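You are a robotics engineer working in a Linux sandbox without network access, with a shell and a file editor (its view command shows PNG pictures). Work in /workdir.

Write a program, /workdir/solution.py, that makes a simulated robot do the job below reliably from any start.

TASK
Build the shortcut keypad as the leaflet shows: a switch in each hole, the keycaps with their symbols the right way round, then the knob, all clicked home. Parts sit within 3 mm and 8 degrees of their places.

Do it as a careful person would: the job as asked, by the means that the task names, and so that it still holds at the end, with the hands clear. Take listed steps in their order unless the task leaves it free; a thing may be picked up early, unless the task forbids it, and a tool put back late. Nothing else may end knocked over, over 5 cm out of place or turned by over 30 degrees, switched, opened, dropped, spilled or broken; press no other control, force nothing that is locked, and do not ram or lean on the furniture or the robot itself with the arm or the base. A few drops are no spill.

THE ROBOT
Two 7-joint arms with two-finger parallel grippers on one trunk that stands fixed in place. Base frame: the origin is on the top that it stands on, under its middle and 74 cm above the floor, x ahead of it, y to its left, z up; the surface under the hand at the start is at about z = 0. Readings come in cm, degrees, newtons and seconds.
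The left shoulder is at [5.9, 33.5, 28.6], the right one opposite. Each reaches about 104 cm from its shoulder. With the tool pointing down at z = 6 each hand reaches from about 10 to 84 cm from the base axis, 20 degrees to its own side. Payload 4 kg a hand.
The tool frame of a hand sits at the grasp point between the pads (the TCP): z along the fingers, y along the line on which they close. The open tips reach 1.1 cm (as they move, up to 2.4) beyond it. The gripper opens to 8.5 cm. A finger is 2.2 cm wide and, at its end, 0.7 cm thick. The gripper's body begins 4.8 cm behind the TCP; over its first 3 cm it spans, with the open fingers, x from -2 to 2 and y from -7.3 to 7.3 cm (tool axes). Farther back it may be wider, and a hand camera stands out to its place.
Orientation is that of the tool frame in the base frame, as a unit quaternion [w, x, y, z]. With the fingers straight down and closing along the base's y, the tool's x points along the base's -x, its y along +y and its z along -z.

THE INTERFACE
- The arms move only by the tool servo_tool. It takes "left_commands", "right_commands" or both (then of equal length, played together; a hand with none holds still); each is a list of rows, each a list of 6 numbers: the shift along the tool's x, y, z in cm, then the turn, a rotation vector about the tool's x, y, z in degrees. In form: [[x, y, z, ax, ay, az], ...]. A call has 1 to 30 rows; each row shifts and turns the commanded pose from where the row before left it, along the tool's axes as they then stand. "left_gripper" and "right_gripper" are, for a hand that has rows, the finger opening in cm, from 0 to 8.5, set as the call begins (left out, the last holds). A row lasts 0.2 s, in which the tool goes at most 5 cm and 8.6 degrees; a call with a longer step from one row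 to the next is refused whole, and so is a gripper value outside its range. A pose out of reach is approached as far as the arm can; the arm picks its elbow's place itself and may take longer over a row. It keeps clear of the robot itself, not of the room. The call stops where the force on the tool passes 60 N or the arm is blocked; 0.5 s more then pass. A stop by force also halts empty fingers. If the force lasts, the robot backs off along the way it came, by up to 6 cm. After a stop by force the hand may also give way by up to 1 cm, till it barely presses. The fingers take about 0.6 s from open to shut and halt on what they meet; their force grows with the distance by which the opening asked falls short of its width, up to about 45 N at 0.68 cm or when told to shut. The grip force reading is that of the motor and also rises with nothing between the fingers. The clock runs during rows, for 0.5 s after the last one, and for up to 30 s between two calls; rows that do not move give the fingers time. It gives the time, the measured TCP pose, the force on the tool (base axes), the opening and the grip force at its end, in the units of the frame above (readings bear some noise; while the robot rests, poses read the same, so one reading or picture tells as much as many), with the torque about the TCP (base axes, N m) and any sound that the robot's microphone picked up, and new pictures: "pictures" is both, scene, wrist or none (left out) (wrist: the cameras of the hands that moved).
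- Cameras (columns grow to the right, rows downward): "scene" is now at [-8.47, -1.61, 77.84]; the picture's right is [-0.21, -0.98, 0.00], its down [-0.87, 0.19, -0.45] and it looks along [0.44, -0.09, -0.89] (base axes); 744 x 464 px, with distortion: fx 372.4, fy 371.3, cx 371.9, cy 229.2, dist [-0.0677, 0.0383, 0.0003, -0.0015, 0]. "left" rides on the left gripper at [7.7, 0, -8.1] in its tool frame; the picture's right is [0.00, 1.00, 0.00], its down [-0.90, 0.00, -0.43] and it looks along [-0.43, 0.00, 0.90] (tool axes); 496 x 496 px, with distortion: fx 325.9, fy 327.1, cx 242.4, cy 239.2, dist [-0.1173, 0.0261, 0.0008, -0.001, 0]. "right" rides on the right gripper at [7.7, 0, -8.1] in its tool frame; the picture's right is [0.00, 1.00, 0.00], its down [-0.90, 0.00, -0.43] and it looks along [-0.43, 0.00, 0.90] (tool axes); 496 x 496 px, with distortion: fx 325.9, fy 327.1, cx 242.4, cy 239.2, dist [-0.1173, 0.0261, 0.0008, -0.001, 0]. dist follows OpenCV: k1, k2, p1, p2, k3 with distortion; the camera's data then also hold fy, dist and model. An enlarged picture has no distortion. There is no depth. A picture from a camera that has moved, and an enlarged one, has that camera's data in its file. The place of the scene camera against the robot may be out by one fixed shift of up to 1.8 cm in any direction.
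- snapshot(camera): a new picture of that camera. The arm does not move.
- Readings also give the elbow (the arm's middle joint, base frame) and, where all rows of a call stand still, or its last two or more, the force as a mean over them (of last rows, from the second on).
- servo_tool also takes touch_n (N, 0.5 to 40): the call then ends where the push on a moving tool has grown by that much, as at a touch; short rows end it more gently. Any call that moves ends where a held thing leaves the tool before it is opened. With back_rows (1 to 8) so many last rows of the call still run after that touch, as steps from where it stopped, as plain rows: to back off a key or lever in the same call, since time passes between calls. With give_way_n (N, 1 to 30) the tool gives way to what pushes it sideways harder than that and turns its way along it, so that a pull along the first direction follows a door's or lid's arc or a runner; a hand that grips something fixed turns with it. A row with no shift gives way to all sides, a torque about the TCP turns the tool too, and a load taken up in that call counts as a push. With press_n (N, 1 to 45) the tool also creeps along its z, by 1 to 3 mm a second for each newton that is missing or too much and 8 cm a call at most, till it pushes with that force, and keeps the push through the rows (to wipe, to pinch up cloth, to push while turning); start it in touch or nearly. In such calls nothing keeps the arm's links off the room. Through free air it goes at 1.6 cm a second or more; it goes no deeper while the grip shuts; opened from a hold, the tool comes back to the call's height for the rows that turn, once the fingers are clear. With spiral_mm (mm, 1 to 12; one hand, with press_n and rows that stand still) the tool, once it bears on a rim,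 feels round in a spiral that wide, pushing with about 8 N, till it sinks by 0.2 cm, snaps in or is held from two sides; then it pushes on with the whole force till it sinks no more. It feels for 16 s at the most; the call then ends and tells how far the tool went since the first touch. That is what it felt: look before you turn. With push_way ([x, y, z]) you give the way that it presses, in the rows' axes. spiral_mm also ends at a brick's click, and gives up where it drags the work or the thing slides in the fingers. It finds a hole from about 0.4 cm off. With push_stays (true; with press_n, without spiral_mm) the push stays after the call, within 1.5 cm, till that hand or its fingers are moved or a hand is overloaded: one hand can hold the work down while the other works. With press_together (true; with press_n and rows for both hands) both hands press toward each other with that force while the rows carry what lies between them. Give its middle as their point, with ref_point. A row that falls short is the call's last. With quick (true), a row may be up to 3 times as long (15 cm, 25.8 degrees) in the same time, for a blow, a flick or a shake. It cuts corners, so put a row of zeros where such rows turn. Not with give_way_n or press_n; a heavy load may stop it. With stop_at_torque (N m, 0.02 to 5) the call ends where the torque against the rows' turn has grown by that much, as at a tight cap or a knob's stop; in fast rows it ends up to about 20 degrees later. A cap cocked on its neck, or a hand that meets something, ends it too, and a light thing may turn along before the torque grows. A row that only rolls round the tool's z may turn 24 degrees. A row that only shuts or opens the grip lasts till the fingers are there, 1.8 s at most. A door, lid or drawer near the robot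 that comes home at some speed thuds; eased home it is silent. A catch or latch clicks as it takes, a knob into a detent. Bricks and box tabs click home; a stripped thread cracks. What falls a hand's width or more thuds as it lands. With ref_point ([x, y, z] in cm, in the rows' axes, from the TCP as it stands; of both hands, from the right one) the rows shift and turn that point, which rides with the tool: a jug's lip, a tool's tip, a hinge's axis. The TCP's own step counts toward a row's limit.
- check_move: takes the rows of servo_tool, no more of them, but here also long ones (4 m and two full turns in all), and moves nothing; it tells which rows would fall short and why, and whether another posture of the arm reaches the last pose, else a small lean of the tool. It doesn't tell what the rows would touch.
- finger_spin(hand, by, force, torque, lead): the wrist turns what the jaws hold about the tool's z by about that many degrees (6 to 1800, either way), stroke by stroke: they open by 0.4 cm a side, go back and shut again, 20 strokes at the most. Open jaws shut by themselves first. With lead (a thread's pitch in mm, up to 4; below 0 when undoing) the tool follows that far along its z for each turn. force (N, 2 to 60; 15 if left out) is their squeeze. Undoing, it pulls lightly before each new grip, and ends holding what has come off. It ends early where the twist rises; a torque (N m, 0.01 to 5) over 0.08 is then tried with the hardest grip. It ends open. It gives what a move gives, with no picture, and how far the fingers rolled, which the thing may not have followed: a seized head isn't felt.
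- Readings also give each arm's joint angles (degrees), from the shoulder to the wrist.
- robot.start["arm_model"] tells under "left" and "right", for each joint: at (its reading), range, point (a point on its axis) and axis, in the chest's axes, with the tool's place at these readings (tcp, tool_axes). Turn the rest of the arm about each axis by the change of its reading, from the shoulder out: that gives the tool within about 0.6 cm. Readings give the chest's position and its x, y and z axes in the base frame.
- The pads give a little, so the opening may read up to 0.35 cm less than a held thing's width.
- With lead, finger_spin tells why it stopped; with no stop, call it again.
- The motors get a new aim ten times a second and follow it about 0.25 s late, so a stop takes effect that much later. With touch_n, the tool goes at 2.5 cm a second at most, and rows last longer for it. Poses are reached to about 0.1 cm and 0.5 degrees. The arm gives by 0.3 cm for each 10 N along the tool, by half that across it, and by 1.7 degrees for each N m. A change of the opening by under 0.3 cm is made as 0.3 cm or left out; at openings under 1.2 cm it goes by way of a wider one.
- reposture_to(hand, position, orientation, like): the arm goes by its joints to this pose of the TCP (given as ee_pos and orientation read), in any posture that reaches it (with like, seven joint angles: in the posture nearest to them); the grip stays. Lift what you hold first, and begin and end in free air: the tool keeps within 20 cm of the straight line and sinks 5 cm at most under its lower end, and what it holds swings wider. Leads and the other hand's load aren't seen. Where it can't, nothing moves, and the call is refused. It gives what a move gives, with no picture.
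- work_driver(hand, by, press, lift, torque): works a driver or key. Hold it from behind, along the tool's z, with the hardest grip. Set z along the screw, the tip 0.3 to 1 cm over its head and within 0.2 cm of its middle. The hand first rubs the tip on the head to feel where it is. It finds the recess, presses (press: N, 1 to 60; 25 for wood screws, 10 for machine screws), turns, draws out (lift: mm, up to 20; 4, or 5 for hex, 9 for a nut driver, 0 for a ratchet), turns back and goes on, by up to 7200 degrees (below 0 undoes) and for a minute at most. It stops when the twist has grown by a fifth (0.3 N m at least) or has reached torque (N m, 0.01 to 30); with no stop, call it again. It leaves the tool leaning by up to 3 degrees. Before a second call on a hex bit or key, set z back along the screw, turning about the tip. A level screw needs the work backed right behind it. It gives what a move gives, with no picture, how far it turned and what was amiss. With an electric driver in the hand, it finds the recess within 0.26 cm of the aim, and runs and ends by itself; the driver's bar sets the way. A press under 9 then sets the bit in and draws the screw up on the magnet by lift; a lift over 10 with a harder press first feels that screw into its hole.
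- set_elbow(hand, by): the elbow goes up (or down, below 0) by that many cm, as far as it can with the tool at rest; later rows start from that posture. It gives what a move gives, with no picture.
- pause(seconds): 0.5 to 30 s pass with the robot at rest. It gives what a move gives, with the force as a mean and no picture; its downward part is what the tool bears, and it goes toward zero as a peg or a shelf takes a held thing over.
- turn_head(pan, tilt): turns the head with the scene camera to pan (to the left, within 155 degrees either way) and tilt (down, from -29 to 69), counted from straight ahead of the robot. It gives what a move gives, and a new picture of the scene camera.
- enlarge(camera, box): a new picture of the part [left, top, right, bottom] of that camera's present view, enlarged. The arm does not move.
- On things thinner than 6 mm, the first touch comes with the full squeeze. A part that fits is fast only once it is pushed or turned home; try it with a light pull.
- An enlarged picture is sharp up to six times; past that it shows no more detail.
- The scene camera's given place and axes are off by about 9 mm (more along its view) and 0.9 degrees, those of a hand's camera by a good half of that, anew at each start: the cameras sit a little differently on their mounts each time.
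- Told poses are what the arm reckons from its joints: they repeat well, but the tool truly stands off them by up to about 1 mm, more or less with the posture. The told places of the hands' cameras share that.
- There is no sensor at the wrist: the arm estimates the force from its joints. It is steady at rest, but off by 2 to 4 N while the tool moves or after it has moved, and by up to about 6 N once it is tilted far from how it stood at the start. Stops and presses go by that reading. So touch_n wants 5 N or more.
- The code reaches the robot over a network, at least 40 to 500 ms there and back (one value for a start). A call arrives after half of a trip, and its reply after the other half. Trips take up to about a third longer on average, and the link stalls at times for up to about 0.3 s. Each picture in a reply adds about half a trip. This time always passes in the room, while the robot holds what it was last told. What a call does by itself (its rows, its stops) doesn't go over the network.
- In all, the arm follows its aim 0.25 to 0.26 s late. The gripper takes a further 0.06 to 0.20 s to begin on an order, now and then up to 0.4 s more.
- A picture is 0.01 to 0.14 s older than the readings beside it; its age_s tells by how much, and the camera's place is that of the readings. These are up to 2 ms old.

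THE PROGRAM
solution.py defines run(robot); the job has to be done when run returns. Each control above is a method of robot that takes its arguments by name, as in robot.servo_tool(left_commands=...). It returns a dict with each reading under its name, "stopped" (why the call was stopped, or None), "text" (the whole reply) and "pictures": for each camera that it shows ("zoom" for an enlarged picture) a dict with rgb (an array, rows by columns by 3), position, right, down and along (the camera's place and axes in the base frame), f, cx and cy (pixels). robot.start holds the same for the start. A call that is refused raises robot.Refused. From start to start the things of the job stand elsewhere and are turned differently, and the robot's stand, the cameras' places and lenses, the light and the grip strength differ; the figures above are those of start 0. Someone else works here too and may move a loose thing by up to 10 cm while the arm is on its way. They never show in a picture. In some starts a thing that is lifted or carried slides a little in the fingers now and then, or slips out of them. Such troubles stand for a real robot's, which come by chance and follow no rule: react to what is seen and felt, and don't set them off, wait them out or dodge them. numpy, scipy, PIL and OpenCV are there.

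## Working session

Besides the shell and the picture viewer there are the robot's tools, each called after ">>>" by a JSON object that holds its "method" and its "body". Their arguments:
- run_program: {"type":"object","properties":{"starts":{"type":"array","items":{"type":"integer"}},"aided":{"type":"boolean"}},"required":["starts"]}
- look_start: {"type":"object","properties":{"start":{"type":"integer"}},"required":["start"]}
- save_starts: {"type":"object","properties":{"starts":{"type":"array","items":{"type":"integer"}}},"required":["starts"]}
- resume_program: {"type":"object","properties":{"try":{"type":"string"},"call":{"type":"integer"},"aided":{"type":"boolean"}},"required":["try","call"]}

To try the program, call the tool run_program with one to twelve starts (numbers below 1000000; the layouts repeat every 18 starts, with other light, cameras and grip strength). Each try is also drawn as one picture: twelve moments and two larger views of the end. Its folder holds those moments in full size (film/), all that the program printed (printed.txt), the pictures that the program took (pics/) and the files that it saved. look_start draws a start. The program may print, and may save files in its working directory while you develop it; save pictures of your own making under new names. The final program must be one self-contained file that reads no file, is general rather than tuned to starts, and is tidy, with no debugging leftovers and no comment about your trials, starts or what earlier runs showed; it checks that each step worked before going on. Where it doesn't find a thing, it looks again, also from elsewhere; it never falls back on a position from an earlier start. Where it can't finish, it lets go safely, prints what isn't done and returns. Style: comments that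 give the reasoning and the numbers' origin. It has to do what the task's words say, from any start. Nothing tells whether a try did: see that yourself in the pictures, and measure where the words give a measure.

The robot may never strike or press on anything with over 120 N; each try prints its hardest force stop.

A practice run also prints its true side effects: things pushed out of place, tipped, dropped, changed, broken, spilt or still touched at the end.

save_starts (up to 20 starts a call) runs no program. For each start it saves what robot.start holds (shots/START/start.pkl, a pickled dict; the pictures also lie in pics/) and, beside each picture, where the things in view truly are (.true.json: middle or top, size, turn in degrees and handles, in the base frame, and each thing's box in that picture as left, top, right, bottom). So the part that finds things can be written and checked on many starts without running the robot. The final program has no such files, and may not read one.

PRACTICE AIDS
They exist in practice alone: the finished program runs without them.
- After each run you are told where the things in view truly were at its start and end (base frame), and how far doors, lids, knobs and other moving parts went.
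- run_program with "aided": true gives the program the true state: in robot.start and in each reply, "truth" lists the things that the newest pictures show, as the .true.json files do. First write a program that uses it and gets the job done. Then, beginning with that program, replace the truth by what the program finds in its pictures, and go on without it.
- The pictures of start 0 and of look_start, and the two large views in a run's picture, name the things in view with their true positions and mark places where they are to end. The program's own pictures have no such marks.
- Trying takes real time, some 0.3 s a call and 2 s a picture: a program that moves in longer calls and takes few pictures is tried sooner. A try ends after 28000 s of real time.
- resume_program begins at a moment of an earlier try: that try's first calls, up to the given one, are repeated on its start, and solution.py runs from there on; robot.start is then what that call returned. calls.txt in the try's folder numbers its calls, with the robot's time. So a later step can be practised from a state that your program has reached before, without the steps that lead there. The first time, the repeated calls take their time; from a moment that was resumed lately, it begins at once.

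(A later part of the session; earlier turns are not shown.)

```bash
cd /workdir && wc -l src/*.py solution.py && cat dev/build.py && cat dev/story.py && cat dev/stats.py
```

```text
    92 src/10_head.py
   225 src/20_shapes.py
   594 src/30_vision.py
   215 src/40_arm.py
   297 src/50_job.py
   503 src/60_build.py
    12 src/90_run.py
  1951 solution.py
  3889 total
import glob,sys
src=''.join(open(f).read() for f in sorted(glob.glob('/workdir/src/[0-9]*.py')))
if 'final' in sys.argv:
    src=''.join(l for l in src.splitlines(True) if not l.rstrip().endswith('#dbg'))
else:
    src+='''

import time as _time, traceback as _tb
_LOG=open('log.txt','w'); _T0=_time.time()
def note(*a,level=1):
    if level<3: print('%5.0f'%(_time.time()-_T0)+('~' if level>1 else ' '),*['(%.2f %.2f %.2f | %.1f %.1f %.1f)'%(*x[:3,3],*angles_of(x)) if getattr(x,'shape',None)==(4,4) else x for x in a],file=_LOG,flush=True)
_run=run
def run(robot):
    np.set_printoptions(suppress=True,linewidth=200)
    try: _run(robot)
    except BaseException:
        note('CRASH',_tb.format_exc()); print('CRASH')
    note('END cpu',_time.process_time())
'''
for mode in sys.argv[1:]:
    if mode!='final': src+=open(f'/workdir/dev/inject_{mode}.py').read()
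open('/workdir/solution.py','w').write(src.rstrip('\n')+'\n')
compile(src,'s','exec')
import sys,re
# one line per step: what happened
for run in sys.argv[1:]:
    L=open(run+'/log.txt').read().splitlines(); print('##',run,L[-1][:60]); out=[]
    for l in L+['0 === step end']:
        if '=== step' in l:
            if len(out)>1 and any(not o.startswith(('home','ok')) for o in out[1:]): print(' '.join(out)[:900])
            out=['['+' '.join(l.split()[3:5])+']']; seen=False
        elif m:=re.search(r'INJECT (\w+) .*?\[(.*?)\]',l): out.append(m[1].upper()+'('+','.join(m[2].split()[:2])+')')
        elif m:=re.search(r'STRAY \((.*?)\|(.*?)\) (\S+)',l): out.append('stray(z%s s%s)'%(m[1].split()[2],m[3]))
        elif m:=re.search(r' plan (\w)\w+ .*?\((.*?)\|(.*?)\).* (home|aside|pinch \S+) \d+',l):
            if seen or 'pinch' in m[4] and out[-1].startswith('stray'): out.append(m[4].replace(' ','')+('' if abs(float(m[3].split()[1]))<5 else '/%d'%float(m[3].split()[1])))
            seen=False
        elif '  seen' in l: seen=True
        elif m:=re.search(r"TROUBLE Trouble\(.(.*).\)",l):
            seen=False
            if m[1]!='injected': out.append('!'+m[1].replace('the ','')[:42]+'!')
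        elif 'survey' in l and out: out.append('survey')
        elif m:=re.search(r'felt \[(.*?)\]',l): out.append('spiral'+m[1].split()[2])
        elif re.search('CRASH|Error|wide|keypad found|heard (?!snap)|unmoved.*None',l): out.append('<'+' '.join(l.split()[1:4])+'>')
import sys,re,numpy as np,collections
np.set_printoptions(suppress=True,precision=3,linewidth=200)
A=lambda s:np.array(s.split(),float)
R=collections.defaultdict(list)
for run in sys.argv[1:]:
    cur={}; F=collections.Counter()
    for l in open(run+'/log.txt'):
        if '=== step' in l: k=l.split()[-1]; cur={}
        if m:=re.search(r'held \[(.*?)\] \[(.*?)\] moved \[(.*?)\] (\S+)',l): cur.update(moved=A(m[3]),ang=A(m[2]),sup=float(m[4]))
        if (m:=re.search(r'keypad fit \((.*?)\|',l)) and 'touch' not in cur: cur['kz']=A(m[1])[2]-1.6
        if m:=re.search(r' touch \[(.*?)\]',l): cur['touch']=A(m[1])
        if m:=re.search(r'home\? .*?\[(.*?)\] (\S+) \((.*?), (.*?), \[(.*?)\]',l): cur['home']=[float(m[4]),max(map(float,m[5].split(',')))]
        if (m:=re.search(r'pressed (\d+) True \[(.*?)\]',l)) and 'home' in cur and 'touch' in cur:
            F[k[:3],m[1]]+=1; R[k].append([*cur['moved'],cur['ang'][1],cur['sup'],cur['kz'],*cur['touch'],A(m[2])[2],*cur['home']])
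    print(run,dict(F))
print('      moved xyz, pitch, sup, kz, touch xyz, pressed z, home sup, like')
for k,v in R.items():
    v=np.array(v); print(k,len(v)); print(' mean',v.mean(0)); print(' std ',v.std(0)); print(' min ',v.min(0)); print(' max ',v.max(0))
    print(' touch+movedz',(v[:,8]+v[:,2]).std().round(3),'touch-movedz',(v[:,8]-v[:,2]).std().round(3),'with kz',(v[:,8]+v[:,2]+v[:,5]).std().round(3), 'touch-pressed',(v[:,8]-v[:,9]).mean().round(3),(v[:,8]-v[:,9]).std().round(3))
```

```bash
cd /workdir && python dev/story.py runs/020* | cut -c1-600; for d in runs/020*; do echo $d; ls $d | tr '\n' ' '; cat $d/printed.txt | tail -5 | cut -c1-300; done
```

```text
## runs/020_start13  1101  END cpu 74.792287414
[3 switch] home spiral0.05
[4 switch] home !fingers did not get switch! home
[8 switch] survey home
[11 yellow] home spiral-0.12
## runs/020_start14   919  END cpu 63.964816767
[9 red] aside home
## runs/020_start15  1100  END cpu 65.789717115
[4 switch] home !fingers did not get switch! home spiral0.04
[9 red] aside home
## runs/020_start16   979  END cpu 62.614147227
[4 switch] home spiral0.05
[14 white] aside home
## runs/020_start17  1095  END cpu 70.748105965
[5 switch] home !fingers did not get switch! home
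[9 red] aside home
[11 yellow] aside home
[14 white] aside home
## runs/020_start29  1369  END cpu 107.62443218
[5 switch] home spiral0.62
[8 switch] aside home
[9 red] aside home
[14 white] home spiral0.04
[17 teal] home !part has slipped out of left hand! stray(z0.19 s0.92) pinch1.89 !part has slipped out of left hand! stray(z0.18 s0.92) pinch1.95 home
runs/020_start13
calls.txt film film.png log.txt pics printed.txt solution.py runs/020_start14
calls.txt film film.png log.txt pics printed.txt solution.py runs/020_start15
calls.txt film film.png log.txt pics printed.txt solution.py runs/020_start16
calls.txt film film.png log.txt pics printed.txt solution.py runs/020_start17
calls.txt film film.png log.txt pics printed.txt solution.py runs/020_start29
calls.txt film film.png log.txt pics printed.txt solution.py 
```

```bash
cd /workdir && cat src/10_head.py src/20_shapes.py
```

```text
"""Builds the shortcut keypad: nine switches, then nine keycaps, then the knob.

All things are known by their shape, so one small ray caster serves to recognise them, to
fit their edges to a picture and to keep the hands clear of them. The scene camera finds
things roughly; each hand's camera is calibrated on the keypad, and then measures every part
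before it is gripped, and the held part and the keypad together before the two are joined.

Lengths are in cm, angles in degrees, forces in N. A pose is a 4 x 4 matrix, in the base frame
unless its name says otherwise.
"""
import contextlib
import copy
import functools
import itertools
from dataclasses import dataclass

import cv2
import numpy as np
from scipy.optimize import least_squares, linear_sum_assignment, minimize
from scipy.spatial.transform import Rotation


# ------------------------------------------------------------------------------------ poses

def frame(position=(0, 0, 0), yaw=0.0, pitch=0.0, roll=0.0):
    """A pose that is turned about z by yaw, then about its own x by roll and y by pitch."""
    cz, cx, cy = np.cos(np.radians([yaw, roll, pitch]))
    sz, sx, sy = np.sin(np.radians([yaw, roll, pitch]))
    pose = np.eye(4)
    pose[:3, :3] = [[cz * cy - sz * sx * sy, -sz * cx, cz * sy + sz * sx * cy],
                    [sz * cy + cz * sx * sy, cz * cx, sz * sy - cz * sx * cy],
                    [-cx * sy, sx, cx * cy]]
    pose[:3, 3] = position
    return pose


def angles_of(pose):
    """The yaw, pitch and roll that frame() takes."""
    return np.degrees([np.arctan2(-pose[0, 1], pose[1, 1]), np.arctan2(-pose[2, 0], pose[2, 2]),
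                       np.arcsin(np.clip(pose[2, 1], -1, 1))])


def yaw_of(pose):
    return angles_of(pose)[0]


def nudge(change):
    """The pose for six numbers: x, y, z, yaw, pitch, roll."""
    return frame(change[:3], *change[3:6])


def shifted(pose, shift):
    return frame(shift) @ pose


def raised(pose, by):
    return shifted(pose, (0, 0, by))


def inverse(pose):
    back = np.eye(4)
    back[:3, :3] = pose[:3, :3].T
    back[:3, 3] = -pose[:3, :3].T @ pose[:3, 3]
    return back


def apply(pose, points):
    return np.asarray(points, float) @ pose[:3, :3].T + pose[:3, 3]


def unit(vectors):
    return vectors / (np.linalg.norm(vectors, axis=-1, keepdims=True) + 1e-12)


def wrap(angle, period=360.0):
    return (angle + period / 2) % period - period / 2


def apart(one, other):
    """The distance of two poses, as seen from above."""
    return float(np.linalg.norm(one[:2, 3] - other[:2, 3]))


def turn_between(one, other):
    """The rotation vector, in the axes of one, that turns it into the other."""
    return Rotation.from_matrix(one[:3, :3].T @ other[:3, :3]).as_rotvec(degrees=True)


def tilt_of(pose):
    return float(np.degrees(np.arccos(np.clip(pose[2, 2], -1, 1))))


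# ----------------------------------------------------------------------------------- shapes

class Solid:
    """A convex solid of one colour, lofted through rings: (anticlockwise outline, height)."""

    def __init__(self, colour, *rings):
        self.colour = np.array(colour, float) * np.ones(3)
        loops = np.array([np.c_[outline, np.full(len(outline), z)] for outline, z in rings])
        onward = np.roll(loops, -1, axis=1)
        sides = unit(np.cross(onward[:-1] - loops[:-1], loops[1:] - loops[:-1])).reshape(-1, 3)
        self.normals = np.vstack([[0, 0, -1], [0, 0, 1], sides])
        self.corners = loops.reshape(-1, 3)
        self.offsets = (self.corners @ self.normals.T).max(axis=0)
        around = np.stack([loops, onward], axis=2)
        upward = np.stack([loops[:-1], loops[1:]], axis=2)
        printed = rings[-1][1] - rings[0][1] < 0.02
        self.edges = around[-1] if printed else np.vstack([*around, *upward])

    def moved(self, shift):
        other = copy.copy(self)
        other.corners, other.edges = self.corners + shift, self.edges + shift
        other.offsets = self.offsets + self.normals @ shift
        return other

    def distance(self, points):
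        """A lower bound of the distance of each point; below zero inside."""
        return (points @ self.normals.T - self.offsets).max(axis=-1)


def rectangle(x0, x1, y0, y1):
    (x0, x1), (y0, y1) = sorted((x0, x1)), sorted((y0, y1))
    return np.array([[x0, y0], [x1, y0], [x1, y1], [x0, y1]], float)


def oblong(half_x, half_y):
    return rectangle(-half_x, half_x, -half_y, half_y)


def square(half):
    return oblong(half, half)


def disc(radius, sides=24):
    angle = np.arange(sides) * 2 * np.pi / sides
    return radius * np.c_[np.cos(angle), np.sin(angle)]


def prism(colour, outline, bottom, top):
    return Solid(colour, (outline, bottom), (outline, top))


def printed_on(colour, outline, height):
    return prism(colour, np.array(outline, float), height, height + 0.003)


def edge_points(shape, spacing, ends=False):
    """Points along all edges of a shape (a list of solids), and the edge's direction at each."""
    points, directions = [], []
    for start, end in np.vstack([solid.edges for solid in shape]):
        count = int(np.linalg.norm(end - start) / spacing + 0.5)
        at = np.linspace(0, 1, count + 2) if ends else (np.arange(count) + 0.5) / max(count, 1)
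        points.append(start + at[:, None] * (end - start))
        directions.append(np.tile(unit(end - start), (len(at), 1)))
    return np.vstack(points), np.vstack(directions)


def cast(bodies, eye, targets):
    """What the rays from the eye through the targets meet first among bodies: (shape, pose).

    Gives for each ray the index of the body (-1 for none), its colour and normal there, and
    the distance as a share of that to the target.
    """
    rays = targets - eye
    nearness = np.zeros(len(rays))
    which = np.full(len(rays), -1)
    colour, normal = np.zeros((2, len(rays), 3))
    for index, (shape, pose) in enumerate(bodies):
        origin = apply(inverse(pose), eye)
        local = (rays @ pose[:3, :3]).T
        for solid in shape:
            room = solid.offsets - solid.normals @ origin
            facing = np.flatnonzero(room < 0)
            if len(facing) in (0, len(room)):
                continue
            # One over the distance at which each ray crosses each face's plane.
            crossing = (solid.normals / (room[:, None] + 1e-12)) @ local
            entry = crossing[facing].min(axis=0)
            hit = np.flatnonzero(entry > np.maximum(crossing[room >= 0].max(axis=0), nearness))
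            face = facing[crossing[facing][:, hit].argmin(axis=0)]
            nearness[hit], which[hit], colour[hit] = entry[hit], index, solid.colour
            normal[hit] = solid.normals[face] @ pose[:3, :3].T
    return which, colour, normal, 1 / np.maximum(nearness, 1e-6)


# ------------------------------------------------------------------------------- the things
# Sizes were measured in enlarged pictures from several sides, to about 0.01 cm. Colours are
# relative to the white of the symbols. Each part stands on z = 0 of its own frame.

WHITE, BLACK, STEM_RED = 0.97, 0.2, (0.78, 0.26, 0.25)
PLATE_GREY = np.array([0.73, 0.76, 0.78])


@dataclass(eq=False)
class Kind:
    """A kind of part."""
    name: str
    shape: list
    symmetry: int       # in so many turns about its axis it looks the same
    width: float        # between the pads
    height: float
    grip: float         # height of the fingertips, so that the pads lie on its straight sides
    grip_range: tuple   # heights of the fingertips with which it can still be put in
    meets: float        # height of its foot over the plate where it meets its hole or post
    seat: float         # and where it is home
    rests: tuple        # other tilts at which it can lie on a flat top


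def keycap(name, colour, symmetry, *symbol, ink=WHITE):
    """The symbol is drawn as it stands on the finished keypad, seen from above."""
    shape = [Solid(colour, (square(0.9), 0), (square(0.9), 0.4), (square(0.748), 1.265))]
    shape += [printed_on(ink, outline, 1.265) for outline in symbol]
    shape += [printed_on(0.6 * np.array(colour), square(0.25), -0.003)]
    return Kind(name + " keycap", shape, symmetry, width=1.8, height=1.265, grip=0.08,
                grip_range=(-0.55, 0.5), meets=1.03, seat=0.66, rests=(100, 180))


ARROW = (np.array([[-0.47, -0.025], [0.47, -0.025], [0, 0.49]]),
         rectangle(-0.15, 0.15, -0.46, -0.02))
CAPS = [
    keycap("red", (0.73, 0.21, 0.20), 4, disc(0.4)),
    keycap("green", (0.26, 0.53, 0.30), 1, [[-0.305, -0.43], [0.44, 0], [-0.305, 0.43]]),
    keycap("yellow", (0.95, 0.82, 0.20), 2, rectangle(-0.34, -0.1, -0.39, 0.39),
           rectangle(0.1, 0.34, -0.39, 0.39), ink=BLACK),
    keycap("black", (BLACK,) * 3, 4, square(0.35)),
    keycap("blue", (0.21, 0.37, 0.68), 1, *ARROW),
    keycap("white", (WHITE,) * 3, 2, oblong(0.43, 0.122), ink=BLACK),
    keycap("orange", (0.91, 0.49, 0.20), 4, oblong(0.435, 0.125), oblong(0.125, 0.435)),
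    keycap("purple", (0.41, 0.29, 0.59), 4, disc(0.49, 4)),
    keycap("teal", (0.21, 0.54, 0.56), 1, *[-outline for outline in ARROW]),
]
# The pads' flat faces begin 0.12 cm above the fingertips. A switch is gripped between its
# flange and its sloping top, from which a hard grip would squeeze it out.
SWITCH = Kind("switch", [
    Solid(0.24, (square(0.63), 0), (square(0.7), 0.08), (square(0.7), 0.5)),
    prism(0.24, square(0.78), 0.5, 0.59),
    Solid(WHITE, (square(0.724), 0.59), (square(0.724), 0.88), (square(0.594), 1.14)),
    printed_on(STEM_RED, square(0.354), 1.14),
    prism(STEM_RED, oblong(0.204, 0.069), 1.14, 1.534),
    prism(STEM_RED, oblong(0.069, 0.204), 1.14, 1.534),
], 4, width=1.45, height=1.53, grip=0.58, grip_range=(0.45, 0.95), meets=0.0, seat=-0.5,
    rests=(79, 99, 137, 180))
KNOB = Kind("knob", [
    Solid(BLACK, (disc(1.0), 0), (disc(1.0), 1.6), (disc(0.9), 1.7)),
    printed_on((0.77, 0.81, 0.83), disc(0.8), 1.7),
    printed_on(0.1, disc(0.31, 12), -0.003),
], 360, width=2.0, height=1.7, grip=0.45, grip_range=(-0.2, 1.3), meets=1.3, seat=0.3,
    rests=(90, 180))
KINDS = [SWITCH, *CAPS, KNOB]

# The keypad's frame lies in the middle of its plate, x to the right and y up as in the
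# leaflet's view "from above", which has the row of five on top and the knob below right.
PLATE_HEIGHT = 1.6
PLATE_HALF = (7.2, 4.2)
HOLES = [(2.4 * column, 1.7) for column in range(-2, 3)]
HOLES += [(2.4 * column, -1.7) for column in range(-2, 2)]
SHAFT = (5.3, -1.7)
SCREWS = square(1) * (6.6, 3.6)
CASE = prism(0.3, oblong(7.1, 4.1), -PLATE_HEIGHT, -0.55)
PLATE = [prism(PLATE_GREY, oblong(*PLATE_HALF), -0.55, 0),
         *[printed_on(0.28, disc(0.215, 12) + screw, 0) for screw in SCREWS]]
PLATE_FITTINGS = [*[printed_on((0.18, 0.31, 0.25), square(0.75) + hole, 0) for hole in HOLES],
                  prism(0.7, disc(0.55, 6) + SHAFT, 0, 0.3),
                  prism(0.7, disc(0.3, 12) + SHAFT, 0.3, 1.3)]
# The leaflet's steps in their order: the switches of the row of five and of the row of four,
# the keycaps in reading order, the knob.
STEPS = [(SWITCH, hole) for hole in HOLES] + list(zip(CAPS, HOLES)) + [(KNOB, SHAFT)]

# The leaflet, an A3 sheet, leans back on its stand. Its frame lies in the middle of its lower
# edge, x along that edge and y up the sheet.
SHEET_WIDTH, SHEET_HEIGHT, SHEET_LEAN = 42.0, 29.7, 30.0


def leaflet_print():
    """The leaflet's light and dark in cells of 0.25 cm: title, numbers and ten drawings."""
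    marks = [(1.0, 12.3, 0.5, 2.6, 0.55)]
    spans = [(8.9, 13.1)] * 4 + [(9.5, 15.9)] + [(20.8, 28.4)] * 3 + [(21.0, 25.4)] * 2
    greys = [0.45, 0.75, 0.75, 0.75, 0.72, 0.72, 0.7, 0.7, 0.5, 0.5]
    for panel, (span, grey) in enumerate(zip(spans, greys)):
        left, top = 0.7 + 8.15 * (panel % 5), 3.0 + 13.3 * (panel // 5)
        marks.append((left + 0.4, left + 7.7, *span, grey))
        if panel < 8:
            marks.append((left, left + 1.4, top, top + 2.4, 0.4))
            marks.append((left + 4.8, left + 7.7, top, top + 2.4, 0.7))
    sheet = np.ones((int(4 * SHEET_HEIGHT), int(4 * SHEET_WIDTH)), np.float32)
    for *box, grey in marks:
        left, right, top, bottom = (round(4 * value) for value in box)
        sheet[top:bottom, left:right] = grey
    return sheet


def fingertip(gap):
    """How far the tips reach beyond the TCP at an opening; found by touching the bench."""
    return float(np.interp(gap, (0, 2.0, 2.6, 3.5, 6.0, 8.5), (2.34, 2.34, 2.32, 2.24, 1.85, 1.1)))


def finger_shape(gap):
    """Pads, finger joints and links in the tool frame, as the hand's camera shows them."""
    tip, shape = fingertip(gap), []
    for side in (-1, 1):
        def ring(half_x, inner, outer, z):
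            return rectangle(-half_x, half_x, side * inner, side * outer), z
        pad = gap / 2 + 0.02
        shape += [prism(BLACK, ring(1.12, pad, pad + 0.75, 0)[0], tip - 3.9, tip),
                  Solid(BLACK, ring(0.8, pad + 0.1, pad + 2.3, tip - 3.9),
                        ring(0.8, pad + 0.1, pad + 1.4, tip - 1.2)),
                  Solid(BLACK, ring(2.0, 0.3, 7.3, -8.0), ring(2.0, pad * 0.5, pad + 4.6, -4.0),
                        ring(2.0, pad, pad + 2.9, tip - 3.6))]
    return shape


# The gripper's body, the wrist and the camera, in the tool frame. The wrist is 9.2 cm thick.
WRIST_SHAPE = [prism(WHITE, disc(4.7, 12), -36, -8), prism(BLACK, oblong(3.0, 4.3), -8, -4.8),
               prism(WHITE, rectangle(0, 9.7, -4.6, 4.6), -18, -7.2)]
```

View /workdir/runs/020_start29/film.png

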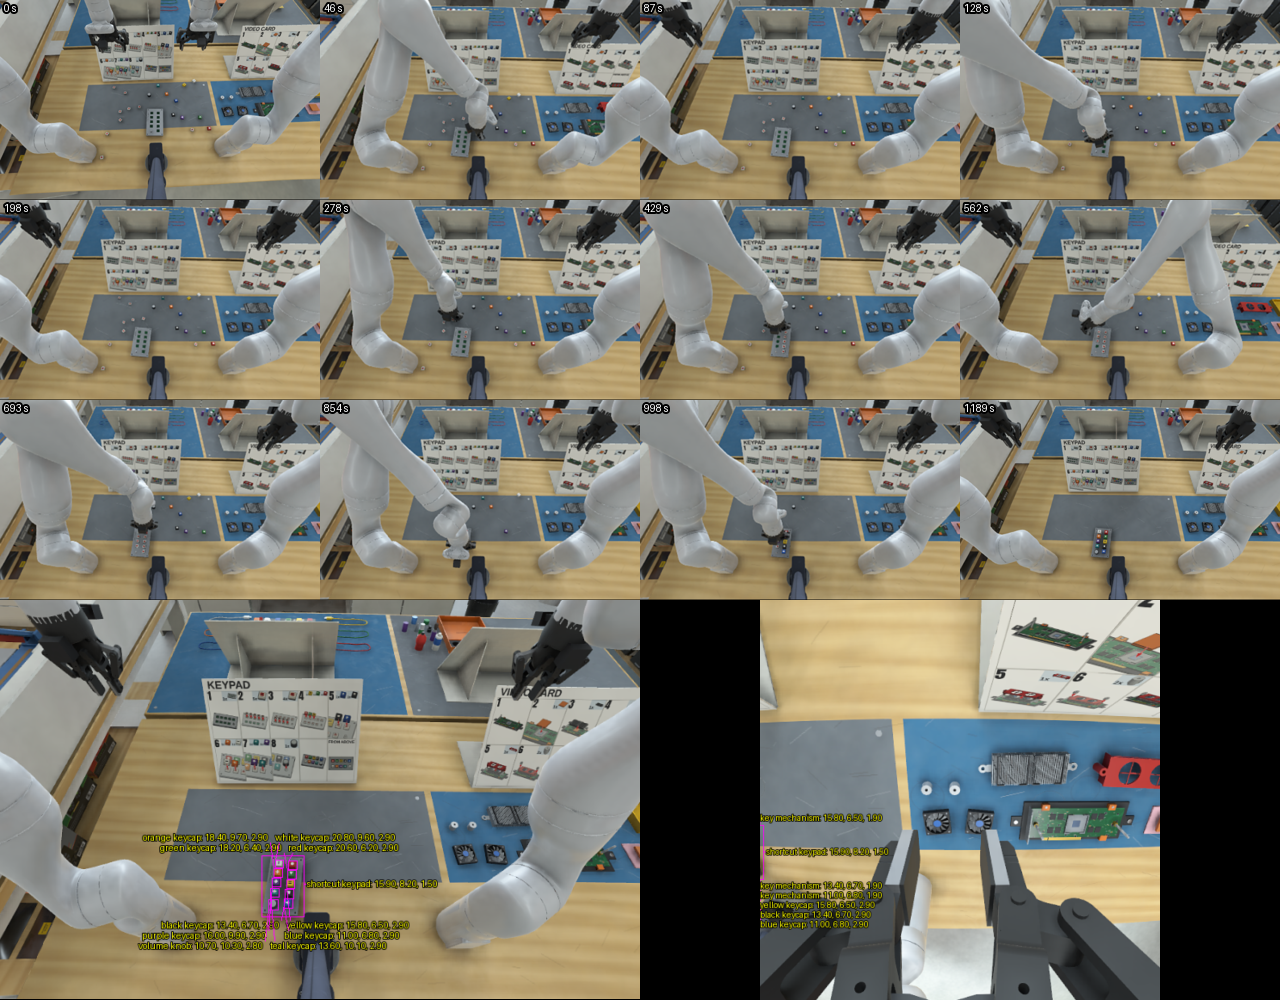

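```bash
cd /workdir && cat src/40_arm.py src/50_job.py
```

```text
# ------------------------------------------------------------------------------------- arms

class Trouble(Exception):
    """A move or a check did not go as planned."""


class Stuck(Exception):
    """The job cannot go on."""


STILL = [0.0] * 6
# Lengths from the arm model: shoulder to elbow, elbow to wrist, wrist to TCP.
UPPER_ARM, FOREARM, HAND = 42.0, 31.4, 31.0


def tool_pose(position, yaw, tilt=0.0):
    """Fingers down; a tilt swings them toward the side of the camera."""
    return frame(position, yaw, 180 + tilt)


def glide(start, goal, step, bend):
    """Poses from one station to another, at most step cm and bend degrees apart.

    A station is the six numbers of nudge(). Its yaw is not wrapped, so it tells which way round
    the wrist has to turn.
    """
    change = goal - start
    count = int(max(np.linalg.norm(change[:3]) / step, np.linalg.norm(change[3:]) / bend)) + 1
    return [nudge(start + change * share) for share in np.linspace(0, 1, count + 1)]


def rows_along(poses):
    return [np.r_[apply(inverse(one), other[:3, 3]), turn_between(one, other)].tolist()
            for one, other in zip(poses, poses[1:])]


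class Arm:
    """One arm with its hand and camera. Its heights count from the bench once it has felt it."""

    def __init__(self, robot, name):
        self.robot, self.name = robot, name
        self.readings = dict(robot.start)
        model = robot.start["arm_model"][name]
        self.shoulder = np.add(model["point"][1], robot.start["chest position"])
        self.last_joint_sense = np.sign(np.dot(model["axis"][6], -np.array(model["tool_axes"][2])))
        self.camera = Camera(robot, name)
        self.asked = self.gap   # the opening that the fingers were last told
        self.load = None        # the kind of part in the fingers, and its pose in the tool frame
        self.clicked = False    # whether a click has been heard since this was last reset
        # The camera rides on the hand, so its first picture shows where a held part will be.
        self.guide = View(robot.start["pictures"][name], self.camera)
        self.held_in_guide = apply(self.pose, (0, 0, 2))
        self.tcp_in_camera = apply(inverse(self.guide.told), self.pose[:3, 3])

    def reading(self, name):
        return self.readings[f"{self.name}_{name}"]

    @property
    def pose(self):
        pose = raised(frame(self.reading("ee_pos")), -self.camera.zero)
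        pose[:3, :3] = Rotation.from_quat(np.roll(self.reading("orientation"), -1)).as_matrix()
        return pose

    @property
    def gap(self):
        return self.reading("finger_gap")

    @property
    def holding(self):
        return self.gap > self.asked + 0.15

    def view(self, enlarged=False):
        """A view from the hand's camera; enlarged, it shows what is between the fingertips."""
        self.readings.update(self.robot.pause(seconds=0.5))     # the arm settles after a move
        view = self.camera.close_up(self.guide, self.held_in_guide, 2.6) if enlarged else self.camera.view()
        # The told places of camera and tool differ by a shift of about 0.1 cm that does not turn
        # with the hand, so the camera's place is reckoned from the tool's.
        view.told[:3, 3] = self.pose[:3, 3] - view.told[:3, :3] @ self.tcp_in_camera
        view = view.remounted(self.camera.mount)
        view.blockers = [(finger_shape(self.gap), self.pose)]
        if self.load and not enlarged:
            view.blockers.append((self.load[0].shape, self.pose @ self.load[1]))
        return view

    def bearing(self, pose):
        x, y, _ = apply(pose, (0, 0, -HAND)) - self.shoulder
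        return float(np.degrees(np.arctan2(y, x)))

    def station(self, pose, yaw_near=None):
        """With the elbow up, the last joint is mid-range when the camera is on the side away
        from the shoulder; the yaw is counted within half a turn of that."""
        if yaw_near is None:
            yaw_near = self.bearing(pose) + 180
        middle = np.array([yaw_near, 180, 0])
        return np.r_[pose[:3, 3], middle + wrap(angles_of(pose) - middle)]

    def here(self):
        pose, last_joint = self.pose, self.reading("joint angles")[6]
        return self.station(pose, self.bearing(pose) + 180 + self.last_joint_sense * last_joint)

    def elbow_for(self, pose):
        """The highest place of the elbow for that pose of the tool."""
        span = apply(pose, (0, 0, -HAND)) - self.shoulder
        length, along = np.linalg.norm(span), unit(span)
        foot = min((UPPER_ARM ** 2 - FOREARM ** 2 + length ** 2) / (2 * length), UPPER_ARM)
        upward = unit(np.array([0, 0, 1]) - along * along[2])
        return self.shoulder + foot * along + np.sqrt(UPPER_ARM ** 2 - foot ** 2) * upward

    def strain(self, pose):
        """A cost that grows toward the ends of the arm's reach and of the last joint's range."""
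        span = np.linalg.norm(apply(pose, (0, 0, -HAND)) - self.shoulder)
        wound = abs(wrap(yaw_of(pose) - self.bearing(pose) - 180))
        if not 25.5 < span < UPPER_ARM + FOREARM - 0.8 or wound > 172:
            return np.inf
        return 15 * max(span - 67, 30 - span, 0) + 4 * max(wound - 135, 0)

    def can_follow(self, way):
        """Asks the robot whether the tool gets from here through all these stations."""
        poses = [self.pose]
        for start, goal in zip([self.here(), *way], way):
            poses += glide(start, goal, 40, 90)[1:]
        try:
            text = self.robot.check_move(**{self.name + "_commands": rows_along(poses)})["text"]
        except self.robot.Refused:
            note("check refused", len(poses))  #dbg
            return False
        if "fall short" in text: note("   check", self.name, np.round(way).astype(int)[:, :5].tolist(), text[28:150].replace("\n", " "), level=2)  #dbg
        return "fall short" not in text

    def servo(self, rows, gap=None, **options):
        options[self.name + "_commands"] = rows
        if gap is not None:
            self.asked = options[self.name + "_gripper"] = float(gap)
        try:
            reply = self.robot.servo_tool(**options)
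        except self.robot.Refused as refusal:
            raise Trouble(f"the {self.name} arm refused a move: {refusal}") from refusal
        self.readings.update(reply)
        self.clicked |= any(sound in str(reply.get("heard")) for sound in ("snap", "click"))
        if reply.get("heard"): note("   heard", reply.get("heard"))  #dbg
        if reply["stopped"] and "touch_n" not in options: note("   STOP", reply["stopped"], self.pose)  #dbg
        if "left the tool" in str(reply["stopped"]):
            raise Trouble(f"the part has slipped out of the {self.name} hand")
        return reply

    def move(self, goal, gap=None):
        """Goes straight to a station through free air; rows are kept under 5 cm and 8.6 degrees."""
        for _ in range(4):
            rows = rows_along(glide(self.here(), goal, 4.5, 8))
            stopped = self.servo(rows[:29] + [STILL], gap)["stopped"]
            if stopped:
                raise Trouble(f"the {self.name} arm was stopped: {stopped}")
            miss = self.here() - goal
            if np.linalg.norm(miss[:3]) < 0.4 and np.abs(miss[3:]).max() < 2:
                return
            if len(rows) < 30: note("   move missed by", miss.round(2), self.reading("force"))  #dbg
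            if np.linalg.norm(self.reading("force")) > 15:
                break
        raise Trouble(f"the {self.name} arm does not reach its goal")

    def move_near(self, pose, gap=None):
        self.move(self.station(pose, self.here()[3]), gap)

    def follow(self, way, gap=None):
        for station in way:
            self.move(station, gap)
            # Turning the wrist lets the elbow sink, toward the bench and into other postures.
            sunk = self.elbow_for(self.pose)[2] - self.reading("elbow")[2]
            if sunk > 4:
                self.readings.update(self.robot.set_elbow(hand=self.name, by=float(sunk - 1)))
                note("   elbow", round(float(sunk), 1), round(float(self.elbow_for(self.pose)[2] - self.reading("elbow")[2]), 1), (self.here() - station).round(2))  #dbg

    def settle(self, pose, within):
        """Mends a small error sideways. The joints stick and then overshoot by about 0.05 cm,
        so each move takes only a little over half of it."""
        for _ in range(5):
            miss = (self.pose - pose)[:2, 3]
            note("   settle", (self.pose - pose)[:3, 3].round(2), turn_between(pose, self.pose).round(1), level=2)  #dbg
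            if np.linalg.norm(miss) < within:
                return
            self.shift((*(-0.55 * miss), 0))

    def shift(self, by):
        self.servo([[*(np.asarray(by) @ self.pose[:3, :3]).tolist(), 0.0, 0.0, 0.0], STILL])

    def sink(self, force, briskly=0.0, slowly=0.0):
        """Goes straight down, so many cm briskly and then slowly, till the push has grown by the
        force; gives whether it has. A stop takes 0.25 s, which adds 20 N at 0.45 cm a row and
        4 N at 0.1 cm."""
        rows = []
        for depth, step in ((briskly, 0.45), (slowly, 0.1)):
            count = int(np.ceil(depth / step))
            rows += [[*(-depth / count * self.pose[2, :3]).tolist(), 0.0, 0.0, 0.0]
                     for _ in range(count)]
        for done in range(0, len(rows), 30):
            stopped = self.servo(rows[done:done + 30], touch_n=force)["stopped"]
            note("   sink", force, round(float(self.pose[2, 3]), 2), self.reading("force"), str(stopped)[:70], level=2)  #dbg
            if stopped:
                return True
        return False

    def feel_round(self):
        """Slides the held part over a rim in a spiral, till it drops in."""
        self.servo([STILL] * 3, press_n=8, spiral_mm=4, push_way=(-self.pose[2, :3]).tolist())

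    def set_gap(self, gap):
        if self.servo([STILL] * 3, gap)["stopped"]:
            raise Trouble(f"the {self.name} fingers were stopped")

    def squeeze(self, width):
        """Grips with about 20 N. Told to go only a little past the part's width, the fingers slow
        down before they meet it and cannot shoot it away."""
        self.set_gap(width - 0.33)


# ------------------------------------------------------------------------------ the workplace

# The leaflet's stand, upright in the frame of the sheet's lower edge.
STAND = [Solid(WHITE, (rectangle(-21.5, 21.5, -0.5, 20), -0.3),
               (rectangle(-21.5, 21.5, 14.8, 20), 26.3))]
BENCH = [prism(WHITE, square(200), -5, 0)]
UNKNOWN_THING = [prism(BLACK, disc(1.2, 12), 0, 1.7)]
KEYPAD_BLOCK = [prism(BLACK, oblong(*PLATE_HALF), -PLATE_HEIGHT, 0),
                prism(BLACK, oblong(6.3, 2.7), 0, 2.0)]
OVERHEAD = 33.0     # TCP height at which the fingertips pass 4 cm over the stand
CARRY = 4.4         # a carried part clears the keys by 0.8 cm, and has no far way to fall
WINDINGS = (0, 70, -70, 130, -130)
LOOSELY = (1, 1, 1, 5, 1, 1)    # the doubt about a pose seen by a camera that is not calibrated


@functools.lru_cache(maxsize=None)
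def hand_points(gap):
    return np.vstack([edge_points(finger_shape(gap), 0.5, ends=True)[0],
                      edge_points(WRIST_SHAPE, 2.5, ends=True)[0]])


def room_between(points, bodies):
    return min((solid.distance(apply(inverse(pose), points)).min()
                for shape, pose in bodies for solid in shape), default=np.inf)


class Workplace:
    """What is known about the bench, how it is found out, and how the arms get about."""

    def __init__(self, robot):
        self.robot = robot
        self.scene = Camera(robot, "scene")
        self.arms = [Arm(robot, "left"), Arm(robot, "right")]
        self.working = None     # the one arm that is not parked
        self.keypad = None
        self.stand = None
        self.margin = 5.0       # kept from the stand; the scene camera starts out up to 4 cm off
        self.loose = []         # the things that lie about
        self.clutter = []       # those that were no parts when nothing had been touched yet
        self.spots = []         # points of the bench that are known to be flat
        self.fitted = []        # the steps that are done

    # Getting about

    def headroom(self, arm, poses, gap):
        """The least distance of hand and forearm from the stand, less the margin."""
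        points = []
        for pose in poses:
            forearm = np.linspace(apply(pose, (0, 0, -HAND)), arm.elbow_for(pose), 8)
            points += [apply(pose, hand_points(gap)), forearm - (0, 0, 5)]
        return room_between(np.vstack(points), [(STAND, self.stand)]) - self.margin

    def routes(self, arm, start, goal, gap):
        """Ways between two stations that keep off the stand, the plainest first."""
        def via(place, height):
            at = [np.r_[place, height, station[3], 180, 0] for station in (start, goal)]
            return [[(at[0] + at[1]) / 2, goal], [*at, goal]]

        low = max(min(start[2], goal[2]), CARRY + 2.6)
        over = [np.r_[end[:2], max(OVERHEAD, end[2]), end[3:]] for end in (start, goal)]
        in_the_open = (32, 0)
        least = min(0, self.headroom(arm, [nudge(start)], gap))
        for way in ([goal], *via(self.keypad[:2, 3], low), *via(in_the_open, low), [*over, goal],
                    *via(in_the_open, OVERHEAD)):
            poses = [pose for leg in zip([start, *way], way) for pose in glide(*leg, 3, 15)[1:]]
            if self.headroom(arm, poses, gap) >= least:
                yield way

    def engage(self, arm):
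        if self.working is not arm:
            self.park()

    def way_to(self, arm, pose, gap, then=()):
        """A way to the pose that the arm can follow and go on from, or None."""
        if arm.strain(pose) == np.inf:
            return None
        self.engage(arm)
        for way in itertools.islice(self.routes(arm, arm.here(), arm.station(pose), gap), 4):
            if arm.can_follow([*way, *then]):
                return way
        return None

    def travel(self, arm, pose, gap=None):
        """Takes the arm to the pose, with the other one parked; False if there is no way."""
        way = self.way_to(arm, pose, round(arm.gap, 1) if gap is None else gap)
        note("  travel", arm.name, pose, None if way is None else len(way), arm.reading("joint angles"), level=2)  #dbg
        if way is not None:
            self.working = arm
            arm.follow(way, gap)
        return way is not None

    def hover(self, arm, point, wound, gap):
        """Goes there, fingers down, with the last joint about so far from mid-range."""
        yaw = arm.bearing(tool_pose(point, 0)) + 180 + wound
        return self.travel(arm, tool_pose(point, yaw), gap)

    def hover_anyhow(self, arm, point, gap):
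        return any(self.hover(arm, point, wound, gap) for wound in WINDINGS)

    def parking_pose(self, arm):
        """Ahead of the shoulder and higher than the stand, where the arm hides nothing."""
        return tool_pose((45, np.sign(arm.shoulder[1]) * 43, 38), 180)

    def park(self):
        arm = self.working
        if arm is not None:
            if not self.travel(arm, self.parking_pose(arm), 3.0):
                raise Trouble(f"the {arm.name} arm finds no way back")
            self.working = None

    # Getting to know the cameras

    def prepare(self):
        for arm in self.arms:
            # The hands may start next to the stand, so they first go straight up.
            arm.move_near(raised(arm.pose, 38 - arm.pose[2, 3]))
            arm.follow([arm.station(self.parking_pose(arm))])
        if not any(self.get_bearings() for _ in range(4)):
            raise Stuck("the cameras get no good view of the keypad")
        self.survey(next(self.scene_views()))
        self.clutter = [thing for thing in self.loose if thing.kind is None]
        # What lies between the kit's parts is flat bench, and a safe place to put one down.
        kit = [part.middle[:2] for part in self.loose if part.kind]
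        hull = cv2.convexHull(np.float32([*kit, *apply(self.keypad, np.c_[square(8), np.zeros(4)])[:, :2]]))
        self.spots = [spot for spot in plane_grid(frame(self.keypad[:3, 3]), 30, 30, 3)[..., :2].reshape(-1, 2)
                      if cv2.pointPolygonTest(hull, spot.tolist(), False) > 0]

    def get_bearings(self):
        """Calibrates all three cameras on the keypad; False if that was moved meanwhile, or if
        the views were poor."""
        self.park()
        for view in self.scene_views():
            first = self.keypad = find_keypad(view, (42, 0, PLATE_HEIGHT), 36, [])
            self.stand, self.margin = None if first is None else find_leaflet(view, first), 5.0
            if self.stand is not None:
                break
        else:
            raise Stuck("the keypad and its leaflet are not to be seen")
        head = dict(zip(("pan", "tilt"), self.head))

        def unmoved():
            self.park()
            view = View(self.robot.turn_head(**head)["pictures"]["scene"], self.scene)
            again = find_keypad(view, first[:3, 3], 3, [])
            note("unmoved?", first, again)  #dbg
            same = (again is not None and apart(again, first) < 0.5
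                    and abs(wrap(yaw_of(again) - yaw_of(first), 180)) < 2)
            return view if same else None

        if not any(self.glimpse(arm) for arm in self.arms) or not unmoved():
            return False
        # The scene camera's error is common to the keypad and the stand.
        self.stand, self.margin = shifted(self.stand, (self.keypad - first)[:3, 3]), 2.0
        able = [arm for arm in self.arms if self.glimpse(arm) and self.calibrate_hand(arm)]
        view = unmoved()
        if able and view:
            self.arms = able
            self.calibrate_scene(view, first)
        return bool(able and view)

    def scene_views(self):
        """The bench from the head's usual direction and, if asked for more, from two others."""
        for pan in (0, -25, 25):
            self.head = pan, 58
            yield View(self.robot.turn_head(pan=pan, tilt=58)["pictures"]["scene"], self.scene)

    def glimpse(self, arm):
        """Finds the keypad with a hand's camera that need not be calibrated yet."""
        if not self.hover_anyhow(arm, raised(self.keypad, 17)[:3, 3], 0.0):
            return False
        seen = find_keypad(arm.view(), self.keypad[:3, 3], 14, [], LOOSELY)
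        if seen is not None:
            self.keypad = frame((*seen[:2, 3], PLATE_HEIGHT), yaw_of(seen))
        return seen is not None

    def calibrate_hand(self, arm):
        """Feels the plate's height, then looks at it from all round; False if out of reach."""
        seen = self.keypad
        if not self.hover_anyhow(arm, raised(seen, 5.5)[:3, 3], 0.0):
            return False
        if not arm.sink(6, briskly=2.2, slowly=2.0) or abs(arm.pose[2, 3] - fingertip(0) - PLATE_HEIGHT) > 0.5:
            arm.move_near(raised(arm.pose, 3.5))
            return False
        arm.camera.zero += arm.pose[2, 3] - fingertip(0) - PLATE_HEIGHT
        arm.move_near(raised(arm.pose, 3.5))
        sightings = []
        # The last joint's angle, and where the plate is in the tool frame: near and far, left and
        # right, and on the camera's side of the fingers. The last two are spares.
        for wound, *place in ((0, 2, 0, 6), (80, 2, 0, 6), (40, 4, 5, 15), (-40, 1, -5, 15),
                              (-80, 2, 0, 6), (-130, 2, 0, 9), (130, 2, 0, 9)):
            yaw = arm.bearing(tool_pose(seen[:3, 3], 0)) + 180 + wound
            lookout = tool_pose(seen[:3, 3], yaw) @ inverse(frame(place))
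            if len(sightings) < 5 and self.travel(arm, lookout, 0.0):
                view = arm.view()
                pose = find_keypad(view, seen[:3, 3], 2, [], LOOSELY)
                if pose is not None and apart(pose, seen) < 2.5:
                    sightings.append((view, pose))
        if len(sightings) < 3:
            return False
        self.keypad, support = calibrate(arm.camera, sightings, seen, (2, 2, 5))
        note("keypad", self.keypad)  #dbg
        return support > 0.7

    def calibrate_scene(self, view, rough):
        """Sets the scene camera by the keypad as the hands know it, then finds the stand anew."""
        close = self.scene.close_up(view, rough[:3, 3], 9)
        pose = fit_keypad(close, rough, [], (1, 1, 2, 3, 1, 1), (12, 6, 3, 1.5))[0]
        calibrate(self.scene, [(close, pose)], self.keypad, (0.02, 0.02, 0.1))
        stand = find_leaflet(View(view.picture, self.scene), self.keypad)
        if stand is not None:
            self.stand, self.margin = stand, 1.2

    # Looking

    def big_things(self):
        return [(STAND, self.stand), (keypad_shape(self.fitted), self.keypad)]

    def take_stock(self, view, around, half, tipped=None, expected=False):
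        """Replaces what was known within half cm of a point by what the view shows there."""
        view.blockers += self.big_things()
        found = find_parts(view, around, half, tipped, self.clutter, expected)
        self.loose = found + [
            old for old in self.loose
            if all(np.linalg.norm(old.middle - new.middle) > 1.6 for new in found)
            and not (np.abs(old.middle - around)[:2].max() < half - 0.5 and in_sight(view, old.middle))]
        return found

    def survey(self, view, tipped=None):
        """Goes through the bench round the keypad in tiles that are enlarged about 3.5 times."""
        for x, y in itertools.product((13, 42, 71), (-31, 0, 31)):
            middle = np.array([x, y, 0.8])
            self.take_stock(self.scene.close_up(view, middle, 16.5), middle, 16, tipped)
        note("survey", [(p.kind.name[:3], p.middle[:2].round().astype(int).tolist(), round(p.score, 2), round(tilt_of(p.pose))) for p in self.loose if p.kind])  #dbg

    def refit_keypad(self, arm):
        """Measures the keypad with the hand's camera; gives the view, or None if it is gone."""
        view = arm.view()
        pose = measure_keypad(view, self.keypad, self.fitted)
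        if pose is None:
            rough = find_keypad(view, self.keypad[:3, 3], 12, self.fitted, yaw=yaw_of(self.keypad))
            pose = None if rough is None else measure_keypad(view, rough, self.fitted)
            note("  keypad found", pose)  #dbg
        if pose is None:
            return None
        self.keypad = pose
        return view

    def keypad_views(self):
        """Views of the keypad, each with its arm: from where the hand is, then from all round."""
        arm = self.working
        if arm is not None and apart(arm.pose, self.keypad) < 9:
            view = self.refit_keypad(arm)
            if view is not None:
                yield arm, view
        for turn in (90, 270, 0, 180):
            lookout = self.keypad @ tool_pose((0, 0, 0), turn) @ frame((-3.5, 0, -12))
            arms = sorted(self.arms, key=lambda arm: arm is not self.working)
            arm = next((arm for arm in arms if self.travel(arm, lookout, 3.0)), None)
            view = arm and self.refit_keypad(arm)
            if view is not None:
                yield arm, view
            elif arm is not None:
                self.seek_keypad()

    def seek_keypad(self):
        """After the keypad has been moved: finds it with the scene camera."""
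        self.park()
        for view in self.scene_views():
            view.blockers = [(STAND, self.stand)]
            pose = find_keypad(view, self.keypad[:3, 3], 20, self.fitted, yaw=yaw_of(self.keypad))
            if pose is not None:
                self.keypad = pose
                return
        raise Trouble("the keypad is not to be seen")

    def search(self, kind):
        """Looks for a kind of part: with the head from three sides, then with a hand from above."""
        def found():
            return any(part.kind is kind for part in self.loose)

        self.park()
        for view in self.scene_views():
            self.survey(view, kind)
            if found():
                return True
        places = plane_grid(frame((*self.keypad[:2, 3], 18)), 36, 36, 18).reshape(-1, 3)
        for place in sorted(places, key=lambda place: np.linalg.norm(place - self.keypad[:3, 3])):
            arms = sorted(self.arms, key=lambda arm: np.linalg.norm(place - arm.shoulder))
            with contextlib.suppress(Trouble):
                arm = next((arm for arm in arms if self.hover(arm, place, 0, 6.0)), None)
                if arm is not None:
                    self.take_stock(arm.view(), apply(arm.pose, (6, 0, 0)), 14, kind)
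            if found():
                return True
        return False
```

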